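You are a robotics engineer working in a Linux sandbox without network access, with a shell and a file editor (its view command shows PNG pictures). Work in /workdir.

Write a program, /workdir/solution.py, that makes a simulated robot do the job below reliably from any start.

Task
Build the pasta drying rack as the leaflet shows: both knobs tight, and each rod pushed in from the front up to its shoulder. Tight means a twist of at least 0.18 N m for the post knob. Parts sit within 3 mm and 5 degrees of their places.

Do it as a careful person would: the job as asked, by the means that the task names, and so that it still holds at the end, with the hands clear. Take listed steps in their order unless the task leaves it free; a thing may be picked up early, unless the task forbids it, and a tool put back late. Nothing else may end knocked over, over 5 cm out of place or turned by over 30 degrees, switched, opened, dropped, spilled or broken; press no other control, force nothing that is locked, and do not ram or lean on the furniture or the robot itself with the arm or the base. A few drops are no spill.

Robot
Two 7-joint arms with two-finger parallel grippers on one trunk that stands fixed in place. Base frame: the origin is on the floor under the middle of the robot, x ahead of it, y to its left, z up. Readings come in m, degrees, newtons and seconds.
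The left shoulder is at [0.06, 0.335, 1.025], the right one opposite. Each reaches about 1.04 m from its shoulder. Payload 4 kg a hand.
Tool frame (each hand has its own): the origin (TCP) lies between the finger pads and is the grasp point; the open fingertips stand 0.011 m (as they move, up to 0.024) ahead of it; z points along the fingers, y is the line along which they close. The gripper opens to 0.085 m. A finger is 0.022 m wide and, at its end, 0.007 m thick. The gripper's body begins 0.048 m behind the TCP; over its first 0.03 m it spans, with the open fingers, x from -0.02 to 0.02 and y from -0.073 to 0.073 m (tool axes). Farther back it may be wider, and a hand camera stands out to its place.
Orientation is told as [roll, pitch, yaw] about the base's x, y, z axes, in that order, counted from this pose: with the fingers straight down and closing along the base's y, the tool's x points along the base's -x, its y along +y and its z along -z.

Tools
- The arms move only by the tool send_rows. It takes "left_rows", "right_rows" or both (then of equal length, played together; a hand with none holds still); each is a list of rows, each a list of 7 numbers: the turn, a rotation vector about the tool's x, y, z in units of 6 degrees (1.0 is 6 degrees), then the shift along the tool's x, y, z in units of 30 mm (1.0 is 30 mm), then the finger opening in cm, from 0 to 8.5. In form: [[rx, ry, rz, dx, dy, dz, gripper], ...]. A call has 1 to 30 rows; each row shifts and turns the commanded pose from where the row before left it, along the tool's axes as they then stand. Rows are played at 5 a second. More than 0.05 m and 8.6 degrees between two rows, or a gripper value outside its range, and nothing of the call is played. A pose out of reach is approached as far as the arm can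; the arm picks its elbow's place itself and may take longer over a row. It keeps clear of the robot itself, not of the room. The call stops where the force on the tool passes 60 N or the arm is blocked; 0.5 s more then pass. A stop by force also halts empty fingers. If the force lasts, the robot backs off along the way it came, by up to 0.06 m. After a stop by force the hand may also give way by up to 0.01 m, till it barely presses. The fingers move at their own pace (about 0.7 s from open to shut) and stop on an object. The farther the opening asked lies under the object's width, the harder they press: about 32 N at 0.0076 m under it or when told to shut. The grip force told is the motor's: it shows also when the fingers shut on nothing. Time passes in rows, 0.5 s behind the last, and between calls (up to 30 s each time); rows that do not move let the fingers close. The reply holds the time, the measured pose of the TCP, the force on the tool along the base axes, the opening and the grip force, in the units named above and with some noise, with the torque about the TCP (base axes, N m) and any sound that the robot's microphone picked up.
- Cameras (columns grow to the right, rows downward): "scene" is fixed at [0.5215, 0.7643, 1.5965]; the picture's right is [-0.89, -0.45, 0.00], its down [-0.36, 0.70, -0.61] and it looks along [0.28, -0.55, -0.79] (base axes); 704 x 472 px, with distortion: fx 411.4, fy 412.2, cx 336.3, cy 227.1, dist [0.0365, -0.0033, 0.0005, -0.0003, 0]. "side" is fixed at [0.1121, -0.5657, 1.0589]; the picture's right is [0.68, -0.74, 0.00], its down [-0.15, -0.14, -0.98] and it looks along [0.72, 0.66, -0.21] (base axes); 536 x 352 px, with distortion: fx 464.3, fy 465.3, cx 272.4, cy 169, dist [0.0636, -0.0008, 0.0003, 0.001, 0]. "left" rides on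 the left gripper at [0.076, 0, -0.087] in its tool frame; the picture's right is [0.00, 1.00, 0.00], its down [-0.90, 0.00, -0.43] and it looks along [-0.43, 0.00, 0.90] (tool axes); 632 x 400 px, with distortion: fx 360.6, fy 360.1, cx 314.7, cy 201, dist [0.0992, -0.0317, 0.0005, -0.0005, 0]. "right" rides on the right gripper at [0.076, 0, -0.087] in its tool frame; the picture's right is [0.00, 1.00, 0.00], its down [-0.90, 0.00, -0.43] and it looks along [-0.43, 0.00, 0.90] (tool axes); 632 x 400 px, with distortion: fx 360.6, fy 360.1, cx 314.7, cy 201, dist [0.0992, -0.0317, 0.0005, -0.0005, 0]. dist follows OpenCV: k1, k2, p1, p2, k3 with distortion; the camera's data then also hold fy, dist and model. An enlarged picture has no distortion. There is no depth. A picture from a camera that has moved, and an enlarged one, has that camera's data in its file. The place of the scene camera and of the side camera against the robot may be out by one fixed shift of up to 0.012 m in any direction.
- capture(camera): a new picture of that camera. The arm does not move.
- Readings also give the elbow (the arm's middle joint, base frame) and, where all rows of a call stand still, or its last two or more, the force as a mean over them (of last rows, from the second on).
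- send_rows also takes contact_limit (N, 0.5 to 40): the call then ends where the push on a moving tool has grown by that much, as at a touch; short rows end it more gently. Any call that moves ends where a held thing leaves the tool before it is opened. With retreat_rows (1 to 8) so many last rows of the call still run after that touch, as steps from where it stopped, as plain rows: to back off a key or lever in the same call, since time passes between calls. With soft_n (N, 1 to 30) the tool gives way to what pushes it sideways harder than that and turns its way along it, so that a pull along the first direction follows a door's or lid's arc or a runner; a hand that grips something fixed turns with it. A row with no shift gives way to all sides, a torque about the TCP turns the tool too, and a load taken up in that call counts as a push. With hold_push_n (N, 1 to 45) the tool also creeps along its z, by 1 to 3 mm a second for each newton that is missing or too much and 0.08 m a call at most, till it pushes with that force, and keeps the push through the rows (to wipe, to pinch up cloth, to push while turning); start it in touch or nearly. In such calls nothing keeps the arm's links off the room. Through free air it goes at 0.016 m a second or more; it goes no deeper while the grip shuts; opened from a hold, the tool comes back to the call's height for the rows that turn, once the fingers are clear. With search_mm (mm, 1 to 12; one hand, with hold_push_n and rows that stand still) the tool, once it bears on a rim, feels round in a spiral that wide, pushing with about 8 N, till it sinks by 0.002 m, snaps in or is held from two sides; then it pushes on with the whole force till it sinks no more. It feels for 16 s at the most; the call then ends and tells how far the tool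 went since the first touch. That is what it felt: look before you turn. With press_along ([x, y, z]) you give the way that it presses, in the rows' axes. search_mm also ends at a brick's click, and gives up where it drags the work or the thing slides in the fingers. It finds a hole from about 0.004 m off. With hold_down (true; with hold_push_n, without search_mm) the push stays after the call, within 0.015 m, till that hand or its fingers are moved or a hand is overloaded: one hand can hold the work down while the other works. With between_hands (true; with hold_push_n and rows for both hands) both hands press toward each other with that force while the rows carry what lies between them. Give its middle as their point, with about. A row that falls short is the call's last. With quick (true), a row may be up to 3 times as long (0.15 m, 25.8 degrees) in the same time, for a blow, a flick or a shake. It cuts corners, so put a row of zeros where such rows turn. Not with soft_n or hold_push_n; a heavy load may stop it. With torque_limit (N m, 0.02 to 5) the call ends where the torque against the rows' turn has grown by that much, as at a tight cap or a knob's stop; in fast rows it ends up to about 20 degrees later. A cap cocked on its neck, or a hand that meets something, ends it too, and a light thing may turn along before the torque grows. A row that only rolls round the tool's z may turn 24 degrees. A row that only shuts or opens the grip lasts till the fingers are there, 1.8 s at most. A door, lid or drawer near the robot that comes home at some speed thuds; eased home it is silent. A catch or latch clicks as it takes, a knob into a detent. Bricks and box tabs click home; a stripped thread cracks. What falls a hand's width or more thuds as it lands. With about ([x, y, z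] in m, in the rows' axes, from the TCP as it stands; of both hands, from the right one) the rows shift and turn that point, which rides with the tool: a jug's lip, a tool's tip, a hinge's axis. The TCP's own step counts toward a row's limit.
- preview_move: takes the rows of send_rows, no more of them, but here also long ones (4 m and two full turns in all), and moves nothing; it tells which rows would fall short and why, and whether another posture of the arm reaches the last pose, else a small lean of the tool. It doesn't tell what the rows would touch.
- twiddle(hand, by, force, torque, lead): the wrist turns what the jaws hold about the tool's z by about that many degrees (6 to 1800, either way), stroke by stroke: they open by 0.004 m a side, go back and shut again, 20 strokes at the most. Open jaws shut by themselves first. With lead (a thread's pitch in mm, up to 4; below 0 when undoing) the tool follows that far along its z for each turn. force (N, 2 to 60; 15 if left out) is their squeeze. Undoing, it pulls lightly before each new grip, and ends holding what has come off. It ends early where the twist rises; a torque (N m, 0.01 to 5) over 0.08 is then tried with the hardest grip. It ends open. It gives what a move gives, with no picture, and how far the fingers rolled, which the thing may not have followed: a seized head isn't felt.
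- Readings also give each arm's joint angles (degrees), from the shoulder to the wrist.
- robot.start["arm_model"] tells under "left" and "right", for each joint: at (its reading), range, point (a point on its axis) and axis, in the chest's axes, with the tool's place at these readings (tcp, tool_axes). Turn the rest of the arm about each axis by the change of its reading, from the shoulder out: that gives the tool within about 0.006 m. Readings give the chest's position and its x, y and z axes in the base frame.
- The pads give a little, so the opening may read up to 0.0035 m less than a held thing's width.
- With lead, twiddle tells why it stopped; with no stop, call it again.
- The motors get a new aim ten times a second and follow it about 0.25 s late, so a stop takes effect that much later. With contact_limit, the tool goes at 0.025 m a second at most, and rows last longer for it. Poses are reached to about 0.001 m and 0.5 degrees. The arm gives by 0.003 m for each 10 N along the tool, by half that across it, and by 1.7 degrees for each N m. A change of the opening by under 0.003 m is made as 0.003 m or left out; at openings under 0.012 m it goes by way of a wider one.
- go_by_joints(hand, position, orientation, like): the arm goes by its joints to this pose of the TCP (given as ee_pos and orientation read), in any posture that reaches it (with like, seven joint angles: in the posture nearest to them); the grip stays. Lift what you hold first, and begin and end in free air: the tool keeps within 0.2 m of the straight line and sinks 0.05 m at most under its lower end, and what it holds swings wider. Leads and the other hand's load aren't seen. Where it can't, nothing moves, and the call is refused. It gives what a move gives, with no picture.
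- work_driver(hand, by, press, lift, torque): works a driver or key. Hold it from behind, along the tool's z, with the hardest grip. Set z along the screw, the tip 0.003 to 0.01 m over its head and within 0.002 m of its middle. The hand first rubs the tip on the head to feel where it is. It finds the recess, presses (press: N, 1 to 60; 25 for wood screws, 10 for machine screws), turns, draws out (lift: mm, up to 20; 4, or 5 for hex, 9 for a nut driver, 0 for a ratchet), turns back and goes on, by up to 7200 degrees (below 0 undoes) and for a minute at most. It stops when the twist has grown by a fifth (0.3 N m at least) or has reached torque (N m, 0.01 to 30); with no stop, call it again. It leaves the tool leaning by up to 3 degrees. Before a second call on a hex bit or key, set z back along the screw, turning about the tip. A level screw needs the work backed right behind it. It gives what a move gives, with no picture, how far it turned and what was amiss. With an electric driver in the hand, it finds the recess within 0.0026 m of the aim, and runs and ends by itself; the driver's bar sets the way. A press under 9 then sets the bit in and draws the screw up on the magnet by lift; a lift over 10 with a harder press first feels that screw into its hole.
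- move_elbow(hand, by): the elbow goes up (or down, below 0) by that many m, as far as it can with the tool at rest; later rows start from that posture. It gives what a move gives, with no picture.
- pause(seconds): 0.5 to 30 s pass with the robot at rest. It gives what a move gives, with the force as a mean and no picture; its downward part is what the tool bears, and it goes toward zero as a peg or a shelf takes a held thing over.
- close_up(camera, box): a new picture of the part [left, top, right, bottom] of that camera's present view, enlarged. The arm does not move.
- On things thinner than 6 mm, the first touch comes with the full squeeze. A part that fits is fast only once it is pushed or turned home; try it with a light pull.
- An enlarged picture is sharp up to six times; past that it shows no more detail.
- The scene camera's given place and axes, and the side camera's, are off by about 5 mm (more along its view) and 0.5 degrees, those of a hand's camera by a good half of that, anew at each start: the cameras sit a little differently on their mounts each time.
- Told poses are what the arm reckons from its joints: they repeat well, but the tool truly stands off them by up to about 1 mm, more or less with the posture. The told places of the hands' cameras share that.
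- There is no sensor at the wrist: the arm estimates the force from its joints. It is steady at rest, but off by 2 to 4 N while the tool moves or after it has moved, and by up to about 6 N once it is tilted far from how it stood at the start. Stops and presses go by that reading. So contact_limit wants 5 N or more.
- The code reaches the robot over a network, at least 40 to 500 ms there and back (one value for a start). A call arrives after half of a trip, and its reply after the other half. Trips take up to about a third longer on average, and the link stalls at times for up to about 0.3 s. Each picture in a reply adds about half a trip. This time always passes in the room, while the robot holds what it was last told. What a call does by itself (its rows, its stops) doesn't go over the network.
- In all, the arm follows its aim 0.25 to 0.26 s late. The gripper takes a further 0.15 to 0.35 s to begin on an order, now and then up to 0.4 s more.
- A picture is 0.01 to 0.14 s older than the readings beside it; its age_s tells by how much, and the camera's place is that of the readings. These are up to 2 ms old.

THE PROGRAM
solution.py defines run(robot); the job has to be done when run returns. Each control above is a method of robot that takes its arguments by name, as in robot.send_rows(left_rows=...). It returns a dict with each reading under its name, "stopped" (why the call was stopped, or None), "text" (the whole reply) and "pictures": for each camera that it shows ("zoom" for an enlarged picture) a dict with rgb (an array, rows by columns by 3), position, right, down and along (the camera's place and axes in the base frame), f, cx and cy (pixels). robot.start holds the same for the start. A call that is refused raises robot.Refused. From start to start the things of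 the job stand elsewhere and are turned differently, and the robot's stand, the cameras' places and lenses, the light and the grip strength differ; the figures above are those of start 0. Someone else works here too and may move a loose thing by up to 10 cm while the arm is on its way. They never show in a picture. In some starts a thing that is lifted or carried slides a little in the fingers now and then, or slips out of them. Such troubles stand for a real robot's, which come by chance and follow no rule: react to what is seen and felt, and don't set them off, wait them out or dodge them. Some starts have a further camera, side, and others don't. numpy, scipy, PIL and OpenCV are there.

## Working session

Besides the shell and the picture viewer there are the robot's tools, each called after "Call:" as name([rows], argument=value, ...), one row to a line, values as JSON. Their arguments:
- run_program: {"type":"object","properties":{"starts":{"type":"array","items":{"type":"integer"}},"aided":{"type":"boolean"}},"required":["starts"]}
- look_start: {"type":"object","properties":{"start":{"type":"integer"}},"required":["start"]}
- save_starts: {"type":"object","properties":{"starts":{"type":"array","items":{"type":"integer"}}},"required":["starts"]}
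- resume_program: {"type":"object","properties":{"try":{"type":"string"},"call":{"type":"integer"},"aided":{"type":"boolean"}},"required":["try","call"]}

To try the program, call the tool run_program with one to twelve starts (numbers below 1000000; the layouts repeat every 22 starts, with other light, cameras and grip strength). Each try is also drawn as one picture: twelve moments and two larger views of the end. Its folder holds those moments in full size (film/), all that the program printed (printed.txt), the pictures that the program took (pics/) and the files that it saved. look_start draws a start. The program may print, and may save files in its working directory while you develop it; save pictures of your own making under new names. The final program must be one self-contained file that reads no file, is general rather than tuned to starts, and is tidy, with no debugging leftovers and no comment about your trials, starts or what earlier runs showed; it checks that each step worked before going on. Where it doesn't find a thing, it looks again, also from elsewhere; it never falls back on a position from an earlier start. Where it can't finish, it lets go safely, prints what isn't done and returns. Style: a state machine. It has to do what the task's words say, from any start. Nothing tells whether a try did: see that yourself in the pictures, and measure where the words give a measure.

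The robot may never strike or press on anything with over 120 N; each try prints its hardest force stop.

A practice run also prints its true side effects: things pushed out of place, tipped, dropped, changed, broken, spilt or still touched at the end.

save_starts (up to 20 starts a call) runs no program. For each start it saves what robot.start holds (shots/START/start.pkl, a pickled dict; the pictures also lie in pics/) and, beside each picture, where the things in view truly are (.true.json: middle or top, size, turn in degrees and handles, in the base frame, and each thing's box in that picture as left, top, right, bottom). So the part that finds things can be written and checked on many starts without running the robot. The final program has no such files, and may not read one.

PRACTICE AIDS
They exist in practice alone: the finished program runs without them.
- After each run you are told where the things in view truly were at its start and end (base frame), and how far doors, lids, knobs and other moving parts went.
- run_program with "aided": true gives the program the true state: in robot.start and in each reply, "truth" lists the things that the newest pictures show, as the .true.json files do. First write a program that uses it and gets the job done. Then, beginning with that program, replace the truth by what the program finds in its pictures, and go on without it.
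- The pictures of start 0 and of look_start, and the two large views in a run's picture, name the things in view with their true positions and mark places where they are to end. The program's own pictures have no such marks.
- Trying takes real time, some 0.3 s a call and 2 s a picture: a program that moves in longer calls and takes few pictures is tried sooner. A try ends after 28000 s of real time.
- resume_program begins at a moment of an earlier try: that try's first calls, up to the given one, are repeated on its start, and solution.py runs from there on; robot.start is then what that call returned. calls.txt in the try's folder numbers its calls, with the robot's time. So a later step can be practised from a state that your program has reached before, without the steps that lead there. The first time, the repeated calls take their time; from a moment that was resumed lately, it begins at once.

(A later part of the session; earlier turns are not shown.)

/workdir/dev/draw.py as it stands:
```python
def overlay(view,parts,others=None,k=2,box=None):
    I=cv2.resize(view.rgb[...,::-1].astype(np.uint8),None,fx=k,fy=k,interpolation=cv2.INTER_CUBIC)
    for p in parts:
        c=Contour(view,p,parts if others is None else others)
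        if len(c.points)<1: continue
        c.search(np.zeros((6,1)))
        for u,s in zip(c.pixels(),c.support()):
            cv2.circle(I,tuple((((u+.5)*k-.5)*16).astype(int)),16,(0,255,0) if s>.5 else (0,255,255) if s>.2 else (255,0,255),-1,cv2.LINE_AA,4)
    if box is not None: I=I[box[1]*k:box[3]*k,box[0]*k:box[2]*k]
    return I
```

```bash
cd /workdir; sed -n '/#7 call/,/#10 call/p;/#18 call/,/#22 call/p' runs/032_start22/log.txt | cut -c1-170; echo ...; sed -n '/#24 call/,/#56 call/p' runs/032_start22/log.txt | grep -v begin | cut -c1-140
```

```text
[157s cpu 27] #7 call 67 == verify right post
    fit7 post 0.88 [-1.5 -0.2  0.1] [-0.2 -0.9  1.3] | foot 0.87 [-0.1 -0.3  0.1] [ 0. -0. -0.]
    home right post True [-0.3  0.5  0.8]
[157s cpu 27] #8 call 69 == pick left post
    begin left cost 1.09 idx 0 [-17.  65.  -0.  34.   1.  81.  -0.] [721.6 544.  841.8]
    fit8 beam 0.81/0.7 | post 0.94/1.4
    take left cost 2.07 at [14.4  0.  75. ] z [-10.   0.   0.] open 40
    gap 0.024 38.0
left post: the post has slipped out of the left hand
[178s cpu 28] #9 call 80 == recover left post
    fit9 rod rest 0.21/3.7 | beam 0.83/0.8 | knob 0.86/0.4 | knob 0.85/0.5 | rod 0.95/0.8 | rod 0.91/0.4 | rod 0.90/0.4 | rod 0.91/0.4 | rod 0.91/0.4 | rod 0.90/0.4
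    adopted []
    adopted [('rod rest', array([ 736.4, -215.6,  742. ]))]
    adopted [('post', array([748.2, 553.2, 751.8]))]
    fit10 beam 0.85/0.5 | knob 0.86/0.5 | knob 0.86/0.5 | rod 0.95/0.5 | rod 0.92/0.4 | rod 0.90/0.4 | rod 0.91/0.4 | rod 0.91/0.4 | rod 0.91/0.4 | rod rest 0.49/2.4 | po
[234s cpu 37] #10 call 107 == pick left post
[312s cpu 41] #18 call 149 == regrasp beam
    begin left cost 2.75 idx 113 [ 12.  49. -13.  56.  10.  76.  37.] [650.3 150.  916.6]
    begin right cost 0.46 idx 0 [ 33.  63. -11. 119.  -8. -93. -81.] [602.1  58.9 904.6]
    load18 0.89 [-0.4  0.4 -0. ] [-0.  -0.1 -0.2]
    take right cost 1.67 at [ 0. 12. 55.] z [ -0. -10.   0.] open 44
    gap 0.028 37.8
[350s cpu 42] #19 call 165 == bring beam
    begin right cost 0.31 idx 1 [ 26.  66. -22.  55. -37. -46. -40.] [ 899.2   83.2 1055.3]
[354s cpu 42] #20 call 167 == line_up beam
    load19 0.94 [ 0.4 -0.2 -0.5] [-0.   0.1 -0. ]
    fit20 beam 0.93 [ 0.1  0.4 -0. ] [-0.1  0.1 -0. ] | post 0.88 [-0.4 -0.8 -0.2] [ 0.1 -0.2 -0.3] | post 0.86 [-0.4 -0.6 -0.2] [ 0.  -0.3  0.3]
[370s cpu 43] #21 call 178 == insert beam
    fit21 beam 0.92 [ 0.  -0.4  0.4] [0.1 0.1 0.1] | post 0.88 [-0.3 -0.4 -0.2] [-0.1 -0.1 -0.7] | post 0.76 [ 0.1 -0.4 -0.1] [-0.   0.   0.2]
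    glance [30.5  0.8  0.3 30.2 30.7]
    fit22 beam 0.92 [-0.2 -0.5 -0.3] [ 0.1  0.1 -0. ] | post 0.90 [-0.4 -0.3 -0.1] [ 0.  -0.1 -0.8] | post 0.69 [-0.  -0.2 -0.2] [-0.1  0.   0.2]
    glance [26.6  0.9  0.7 28.3 24.9]
    fit23 beam 0.93 [-0.1 -0.1  0.1] [0.3 0.1 0. ] | post 0.86 [-0.4 -0.1 -0. ] [ 0.  -0.1 -0.8] | post 0.70 [-0.3  0.  -0.2] [-0.1 -0.   0.2]
    glance [25.9  0.7  0.9 28.1 23.7]
    fit24 beam 0.93 [-0.2 -0.4  0.5] [ 0.6  0.2 -0. ] | post 0.89 [-0.2 -0.3 -0.1] [-0.  -0.  -0.7] | post 0.73 [-0.2 -0.1 -0.1] [-0.1 -0.   0.2]
    glance [26.3  0.8  0.8 28.1 24.4]
    fit25 beam 0.94 [-0.1 -0.3  0.8] [ 1.   0.2 -0.1] | post 0.87 [-0.3 -0.3 -0.1] [-0.  -0.  -0.8] | post 0.73 [-0.2  0.1 -0.2] [-0.1 -0.   0.2]
    glance [26.3  0.9  0.8 28.1 24.5]
    fit26 beam 0.92 [-0.4 -0.3  1.6] [ 1.7  0.3 -0.1] | post 0.89 [-0.1 -0.3 -0.1] [-0.  -0.  -0.8] | post 0.76 [-0.1  0.  -0.2] [-0.1 -0.   0.2]
    glance [26.   0.5  1.  28.  24. ]
    fit27 beam 0.92 [-0.4 -0.1  2.1] [ 2.3  0.4 -0.1] | post 0.86 [ 0.3 -0.4 -0. ] [-0.   0.1 -0.7] | post 0.71 [-0.2 -0.1 -0.1] [-0.1  0.   0.2]
    glance [25.6  1.2  1.  27.7 23.4]
    fit28 beam 0.92 [-0.3  0.2  2.8] [ 2.9  0.5 -0.1] | post 0.89 [-0.1 -0.1 -0. ] [-0.1  0.  -0.7] | post 0.75 [-0.2  0.7 -0.2] [-0.3 -0.   0.2]
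    glance [25.5  0.3  1.1 27.9 23.2]
    fit29 beam 0.92 [-0.4  0.4  4.2] [ 4.3  0.6 -0.2] | post 0.88 [ 0.1 -0.4 -0. ] [-0.  -0.  -0.8] | post 0.72 [-0.2 -0.  -0.2] [-0.1 -0.   0.2]
    glance [24.8  1.   1.3 27.5 22.2]
    fit30 beam 0.91 [-1.   0.8  4.2] [ 4.6  0.7 -0.2] | post 0.88 [ 0.3 -0.2  0. ] [-0.1  0.1 -0.6] | post 0.72 [ 0.1  0.9 -0.3] [-0.3  0.   0.3]
    glance [25.6  0.8  1.1 27.5 23.7]
    fit31 beam 0.81 [-1.1 -0.1  5.3] [ 5.3  0.5 -1.2] | post 0.89 [-0.  -0.3 -0.1] [ 0.  -0.1 -0.7] | post 0.67 [ 0.9 -0.2  0.1] [0.1 0.2 0. ]
    glance [24.6  1.8  1.5 25.5 23.7]
    ! right send_rows ['stopped in row 12 (right hand): the force on the tool changed by as much as was asked; the commanded pose now '] [-1.9, 1.6, 0.6]
[415s cpu 46] #22 call 236 == release beam
...
[449s cpu 47] #24 call 251 == pick right knob
    fit34 knob 0.70/0.5 | knob 0.73/1.0
    take right cost 5.62 at [ 6.4  0.  28.8] z [-8.9  0.  -4.5] open 47
    gap 0.0296 38.1
    load35 0.65 [ 1.9 -0.3 -3.7] [-0.1  0.7 -0.1]
[460s cpu 48] #25 call 260 == bring right knob
[466s cpu 48] #26 call 262 == line_up right knob
    load36 0.81 [-2.8  0.   3.7] [-0.  -3.1 -0.1]
    fit37 knob 0.83 [-0.3 -0.1  0.2] [-0.3  0.2  0. ] | beam 0.94 [ 0.4  0.1 -0.1] [0.  0.  0.1]
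[484s cpu 49] #27 call 272 == insert right knob
    fit38 knob 0.80 [-0.2 -0.   0.5] [-0.4  0.5  0. ] | beam 0.93 [-0.2 -0.6 -0.1] [ 0.  0. -0.]
    glance [8.3 0.6 0.8]
[488s cpu 49] #28 call 278 == release right knob
    screwed (720,) False [  2.2  61.8 -32.5  48.7 -16.5  14.6  49.2]
    twists [38.1N]
[646s cpu 50] #29 call 351 == verify right knob
    fit39 knob 0.80 [ 0.2  0.  -0.4] [-0.2  0.5 -0.1] | beam 0.93 [ 0.5  0.8 -0.1] [ 0.  -0.   0.2]
[646s cpu 50] #30 call 353 == tighten right knob
    screwed (900,) False [ 30.1  56.3   8.5  51.7  47.7  17.9 -61.5]
    twists [38.1N]
[736s cpu 50] #31 call 391 == verify right knob
    fit40 knob 0.80 [-0.6 -0.3  0.2] [ 0.1  0.6 -0. ] | beam 0.79 [-0.6 -0.3 -0. ] [ 0.   0.  -0.1]
[736s cpu 50] #32 call 393 == tighten right knob
    screwed (900,) False [ 30.8  56.3   9.9  52.2  46.8  17.1 -61.3]
    twists [38.1N]
[828s cpu 50] #33 call 433 == verify right knob
    fit41 knob 0.76 [ 0.4 -0.5  0. ] [0.  0.8 0. ] | beam 0.81 [ 0.4 -0.1  0. ] [ 0.  0. -0.]
[828s cpu 51] #34 call 435 == tighten right knob
    screwed (900,) False [ 30.6  57.1   9.8  51.   47.1  17.4 -61.7]
    twists [38.1N]
[856s cpu 51] #35 call 447 == verify right knob
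    fit42 knob 0.73 [ 0.3 -0.4 -0.3] [ 0.  1. -0.] | beam 0.81 [ 0.4  0.3 -0. ] [ 0. -0.  0.]
[856s cpu 51] #36 call 449 == tighten right knob
    screwed (900,) False [ 29.9  56.7   8.1  51.   47.2  17.8 -60.3]
    twists [38.1N]
[884s cpu 51] #37 call 461 == verify right knob
    fit43 knob 0.76 [-0.7 -0.8  0.6] [ 0.1  0.4 -0. ] | beam 0.77 [-0.5 -0.4  0. ] [-0.   0.  -0.1]
[884s cpu 51] #38 call 463 == tighten right knob
    screwed (900,) False [ 30.2  57.    8.4  50.9  48.4  18.3 -62.4]
    twists [38.1N]
[913s cpu 51] #39 call 475 == verify right knob
    fit44 knob 0.75 [ 0.4  0.1 -0.2] [-0.1  0.9 -0. ] | beam 0.75 [-0.   0.5  0. ] [-0. -0.  0.]
[913s cpu 52] #40 call 477 == tighten right knob
    screwed (900,) False [ 29.9  56.7   8.7  51.   46.3  17.8 -60.3]
    twists [38.1N]
[950s cpu 52] #41 call 493 == verify right knob
    fit45 knob 0.76 [-0.  -0.6  0. ] [-0.   0.3  0. ] | beam 0.76 [ 0.1 -0.1  0. ] [-0. -0. -0.]
[950s cpu 52] #42 call 495 == tighten right knob
    screwed (900,) True [ -5.3  77.3 -82.6  38.8  55.3  35.   23.5]
    twists [38.1N] -2 -16 26 -9 35
[1018s cpu 52] #43 call 526 == verify right knob
    fit46 knob 0.70 [ 0.9 -0.3 -0.6] [0.3 0.3 0. ] | beam 0.50 [1.  0.6 0. ] [-0.   0.   0.1]
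    home right knob True [0.  1.  0.4]
[1018s cpu 52] #44 call 528 == pick left knob
    fit47 knob 0.79/1.6
    take left cost 3.92 at [ 6.1  0.  29.8] z [-8.2  0.  -5.7] open 47
    gap 0.0288 37.6
    load48 0.68 [-1.3 -0.1  4.3] [-0.  -1.7 -0. ]
[1034s cpu 53] #45 call 539 == bring left knob
[1043s cpu 53] #46 call 541 == line_up left knob
    load49 0.77 [-1.1 -0.2  0.4] [-0.  -0.2 -0. ]
    fit50 knob 0.77 [-0.6 -0.4  0.8] [ 0.6 -0.5 -0. ] | beam 0.94 [-0.8 -0.6  0.1] [-0.1  0.   0.2]
[1065s cpu 54] #47 call 553 == insert left knob
    fit51 knob 0.64 [ 0.9 -0.  -0.5] [-0.2  0.3  0. ] | beam 0.94 [-0.1  0.5 -0. ] [-0.   0.  -0.2]
    glance [10.1  0.8  0.3]
left knob: the knob is not over the stud
[1072s cpu 54] #48 call 560 == recover left knob
[1072s cpu 54] #49 call 560 == bring left knob
[1083s cpu 55] #50 call 564 == line_up left knob
    load52 0.73 [-0.6 -0.1  0.9] [-0.  -0.5 -0. ]
    fit53 knob 0.76 [-0.1 -0.4  0.9] [ 0.4 -0.3 -0. ] | beam 0.94 [-0.4  0.4  0. ] [-0.  0. -0.]
[1102s cpu 56] #51 call 575 == insert left knob
    fit54 knob 0.64 [ 0.8  0.1 -0.2] [-0.2  0.2  0. ] | beam 0.95 [0.  0.1 0. ] [-0. -0. -0.]
    glance [7.1 0.7 0.3]
[1106s cpu 56] #52 call 581 == release left knob
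    screwed (720,) False [ 22.   54.6   7.2  48.1  50.8  54.  -80.7]
    twists [38.1N]
[1119s cpu 56] #53 call 586 == verify left knob
    fit55 knob 0.75 [ 0.8 -0.   0. ] [-0.3  0.9  0.2] | beam 0.94 [ 0.4 -0.   0.1] [-0.  0. -0.]
[1119s cpu 57] #54 call 588 == tighten left knob
    screwed (900,) False [ 22.3  55.3   9.5  46.4  46.4  54.  -77.7]
    twists [38.1N]
[1149s cpu 57] #55 call 599 == verify left knob
    fit56 knob 0.72 [ 0.3 -0.3  0.4] [-0.5  0.6 -0.1] | beam 0.76 [ 0.1  0.  -0. ] [-0.   0.  -0.1]
[1149s cpu 57] #56 call 601 == tighten left knob
```

```bash
cd /workdir && sed -n '/#5 call/,/#8 call/p;/#33 call/,/#34 call/p' runs/032_start27/log.txt | cut -c1-130; grep twists runs/032_start27/log.txt | tr -d '\n'; echo; sed -n '/#46 call/,/#73 call/p' runs/032_start27/log.txt | grep -v 'begin\|gap\|== bring\|== release' | cut -c1-130
```

```text
[170s cpu 28] #5 call 62 == insert right post
    ! left send_rows ['stopped in row 4 (left hand): the force on the tool changed by as much as was asked; the commanded pose now
    ! left send_rows ['the left tool went since the first touch: [-0.0001, 0.0002, -0.0005]'] [2.5, -2.2, 7.1]
[194s cpu 28] #6 call 67 == release right post
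[197s cpu 28] #7 call 69 == verify right post
    fit7 post 0.94 [ 0.5 -1.7 -0.8] [0.3 1.2 0.1] | foot 0.84 [ 0.1  0.9 -0.3] [-0.   0.   0.1]
    home right post False [0.3 3.3 0.2]
    fit8 post 0.90 [-0.3  1.6  0. ] [ 0.1  0.1 -0.1] | foot 0.92 [-0.6 -1.8 -0. ] [-0.1  0.   0.1]
    home right post True [0.3 0.  0. ]
[225s cpu 29] #8 call 81 == pick left post
[757s cpu 44] #33 call 369 == insert left knob
    ! left send_rows ['stopped in row 2 (left hand): the force on the tool changed by as much as was asked; the commanded pose now
    fit33 knob 0.54 [-0.9  0.1 -0.2] [ 0.1  0.  -0. ] | beam 0.96 [-0.4 -0.1  0.1] [-0.  0. -0.]
    glance [12.7  0.7  0.9]
left knob: the knob is not over the stud
[765s cpu 44] #34 call 376 == recover left knob
    twists [40.2N]    twists [40.2N]    twists [40.2N] 34 17 -35 -14 6 12 27    twists [40.2N]    twists [0.1N] 1    twists [40.2N] 27 40
[1052s cpu 48] #46 call 495 == pick rod 1
    fit41 rod 0.74/1.6 | rod 0.82/1.2 | rod 0.86/0.9 | rod 0.48/0.6
    take right cost 1.87 at [ 18.8   0.  -22. ] z [-10.   0.   0.] open 27
    load42 0.87 [-0.4  0.6  4. ] [-0.  -2.1 -0.1]
[1075s cpu 49] #48 call 507 == line_up rod 1
    load43 0.88 [-0.1  0.4 -1.7] [-0.   2.5  0.1]
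    fit44 rod 0.86 [-0.5  0.2  1.1] [ 0. -0. -0.] | beam 0.94 [ 0.1 -0.3 -0.2] [ 0. -0. -0.]
[1102s cpu 52] #49 call 521 == insert rod 1
    fit45 rod 0.87 [ 0.6 -0.1 -0.7] [-0.1 -0.  -0.1] | beam 0.89 [-0.8  0.2 -0.1] [ 0. -0.  0.]
    glance [117.5   2.    0.1]
    fit46 rod 0.86 [ 1.3 -0.4 -0.8] [-0.1 -0.  -0.2] | beam 0.89 [-0.9 -0.1 -0.1] [ 0. -0.  0.]
    glance [85.2  2.1  0.2]
    fit47 rod 0.88 [ 0.1 -0.2 -0.2] [-0.  -0.   0.1] | beam 0.86 [-0.4  0.8  0. ] [0. 0. 0.]
    glance [31.   1.2  0.2]
[1120s cpu 53] #51 call 537 == verify rod 1
    fit48 rod 0.87 [-0.6 -0.3  0.7] [ 1.9 -0.  -0.1] | beam 0.91 [ 0.2  3.8 -0.1] [-0. -0.  0.]
    home rod 1 False [3.4 0.6 2.1]
    fit49 rod 0.87 [-0.3  0.5  0. ] [ 0. -0.  0.] | beam 0.86 [-0.2  0.1  0. ] [-0.   0.  -0.1]
    home rod 1 False [3.1 0.6 2.2]
rod 1: the rod does not sit in its place
[1141s cpu 54] #52 call 547 == recover rod 1
    fit50 rod rest 0.76/1.6 | rod 0.93/0.3 | rod 0.93/0.3 | rod 0.92/1.8 | rod 0.92/1.4 | rod 0.89/0.3 | rod 0.92/0.6
    fit51 rod rest 0.78/0.8 | rod 0.94/0.2 | rod 0.94/0.2 | rod 0.93/0.2 | rod 0.92/0.2 | rod 0.89/0.3 | rod 0.92/0.3
[1165s cpu 57] #53 call 563 == pick rod 1
    fit52 rod rest 0.75/1.5 | rod 0.80/0.3 | rod 0.87/0.3 | rod 0.85/0.2
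    take right cost 0.95 at [ 16.1   0.  -27.9] z [-9.4  0.   3.4] open 27
[1183s cpu 57] #55 call 573 == verify rod 1
    fit53 rod 0.84 [ 0.8 -1.8 -0.4] [ 0.1 -0.   1.9] | beam 0.84 [-0.3  1.2  0. ] [-0. -0.  0.]
    home rod 1 True [1.4 1.9 3.2]
[1183s cpu 57] #56 call 575 == pick rod 2
    fit54 rod rest 0.57/3.0 | rod 0.87/1.7 | rod 0.76/1.4 | rod 0.88/1.6 | rod 0.88/1.7 | rod 0.87/2.1
    take right cost 1.42 at [ 16.1   0.  -27.9] z [-9.4  0.   3.4] open 27
    load55 0.83 [-1.2  1.2  3.2] [-0.2 -2.2  0.3]
[1212s cpu 58] #58 call 587 == line_up rod 2
    load56 0.88 [-4.9 -0.4 -1. ] [ 0.   1.9 -0.1]
    fit57 rod 0.85 [0.3 4.8 3.9] [-0.1 -0.   0.1] | beam 0.93 [ 0.3 -1.1 -0.2] [-0.  0. -0.]
[1234s cpu 60] #60 call 598 == line_up rod 2
    load58 0.85 [-0.2  0.2  0.8] [-0.   0.1  0. ]
    fit59 rod 0.86 [-0.1 -0.3  0.6] [-0.1 -0.  -0. ] | beam 0.93 [-0.2 -0.1 -0. ] [-0.  0.  0.]
[1254s cpu 62] #61 call 609 == insert rod 2
    fit60 rod 0.86 [ 0.2  0.2 -2.7] [-1.2 -0.   0. ] | beam 0.93 [-0.1  0.1  0. ] [ 0. -0.  0.]
    glance [117.    1.9   1.5]
    fit61 rod 0.81 [-0.1 -0.1 -1.5] [-0.1 -0.   0.1] | beam 0.88 [ 0.1  0.  -0. ] [ 0. -0.  0.]
    glance [85.   1.4  0.4]
    fit62 rod 0.85 [-0.1  0.  -2.3] [-0.8 -0.   0.1] | beam 0.89 [0.1 0.5 0. ] [ 0. -0.  0.]
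    glance [30.6  1.7  1.2]
[1273s cpu 63] #63 call 625 == verify rod 2
    fit63 rod 0.82 [ 0.1 -1.9 -2.8] [ 1.4 -0.  -0.2] | beam 0.89 [-0.   0.7  0.2] [-0. -0.  0.]
    home rod 2 True [1.1 3.1 1.3]
[1273s cpu 63] #64 call 627 == pick rod 3
    fit64 rod rest 0.55/1.8 | rod 0.86/2.1 | rod 0.71/1.2 | rod 0.85/1.2 | rod 0.83/1.4
    take right cost 1.34 at [ 13.8   0.  -22. ] z [-10.   0.   0.] open 27
    load65 0.85 [0.4 0.5 0.7] [-0.  -1.7 -0.1]
[1301s cpu 64] #66 call 640 == line_up rod 3
    load66 0.87 [ 0.5  0.7 -2.4] [-0.   1.3  0.1]
    fit67 rod 0.87 [-0.4  0.  -0.2] [ 0.1 -0.   0. ] | beam 0.89 [ 0.2 -0.5 -0. ] [-0. -0. -0.]
[1323s cpu 67] #67 call 651 == insert rod 3
    fit68 rod 0.79 [ 0.8 -0.4 -1. ] [-0.4 -0.  -0.4] | beam 0.85 [-0.  -0.1 -0. ] [0. 0. 0.]
    glance [117.3   1.1   0.5]
    fit69 rod 0.77 [ 0.7 -0.4 -0.6] [-0.5 -0.  -0.4] | beam 0.89 [-0.   0.1  0. ] [-0.  0.  0.]
    glance [85.4  1.4  0.7]
    fit70 rod 0.87 [0.1 0.2 0. ] [ 0.1 -0.   0.2] | beam 0.93 [-0.2 -0.2  0.1] [-0.  0.  0.]
    glance [29.6  0.7  0.3]
[1342s cpu 67] #69 call 667 == verify rod 3
    fit71 rod 0.86 [-0.4 -2.3 -0.4] [2.2 0.  0.8] | beam 0.87 [ 0.7  0.3 -0. ] [-0.  -0.   0.1]
    home rod 3 True [0.8 0.9 2.3]
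[1342s cpu 68] #70 call 669 == pick rod 4
    fit72 rod rest 0.48/1.4 | rod 0.84/1.0 | rod 0.82/0.7 | rod 0.84/1.4
    take right cost 1.42 at [ 13.8   0.  -22. ] z [-10.   0.   0.] open 27
    load73 0.88 [1.1 0.7 1.1] [-0.  -2.3 -0. ]
[1359s cpu 68] #72 call 680 == regrasp rod 4
rod 4: there is no spot to lay the rod down
[1359s cpu 69] #73 call 680 == recover rod 4
```

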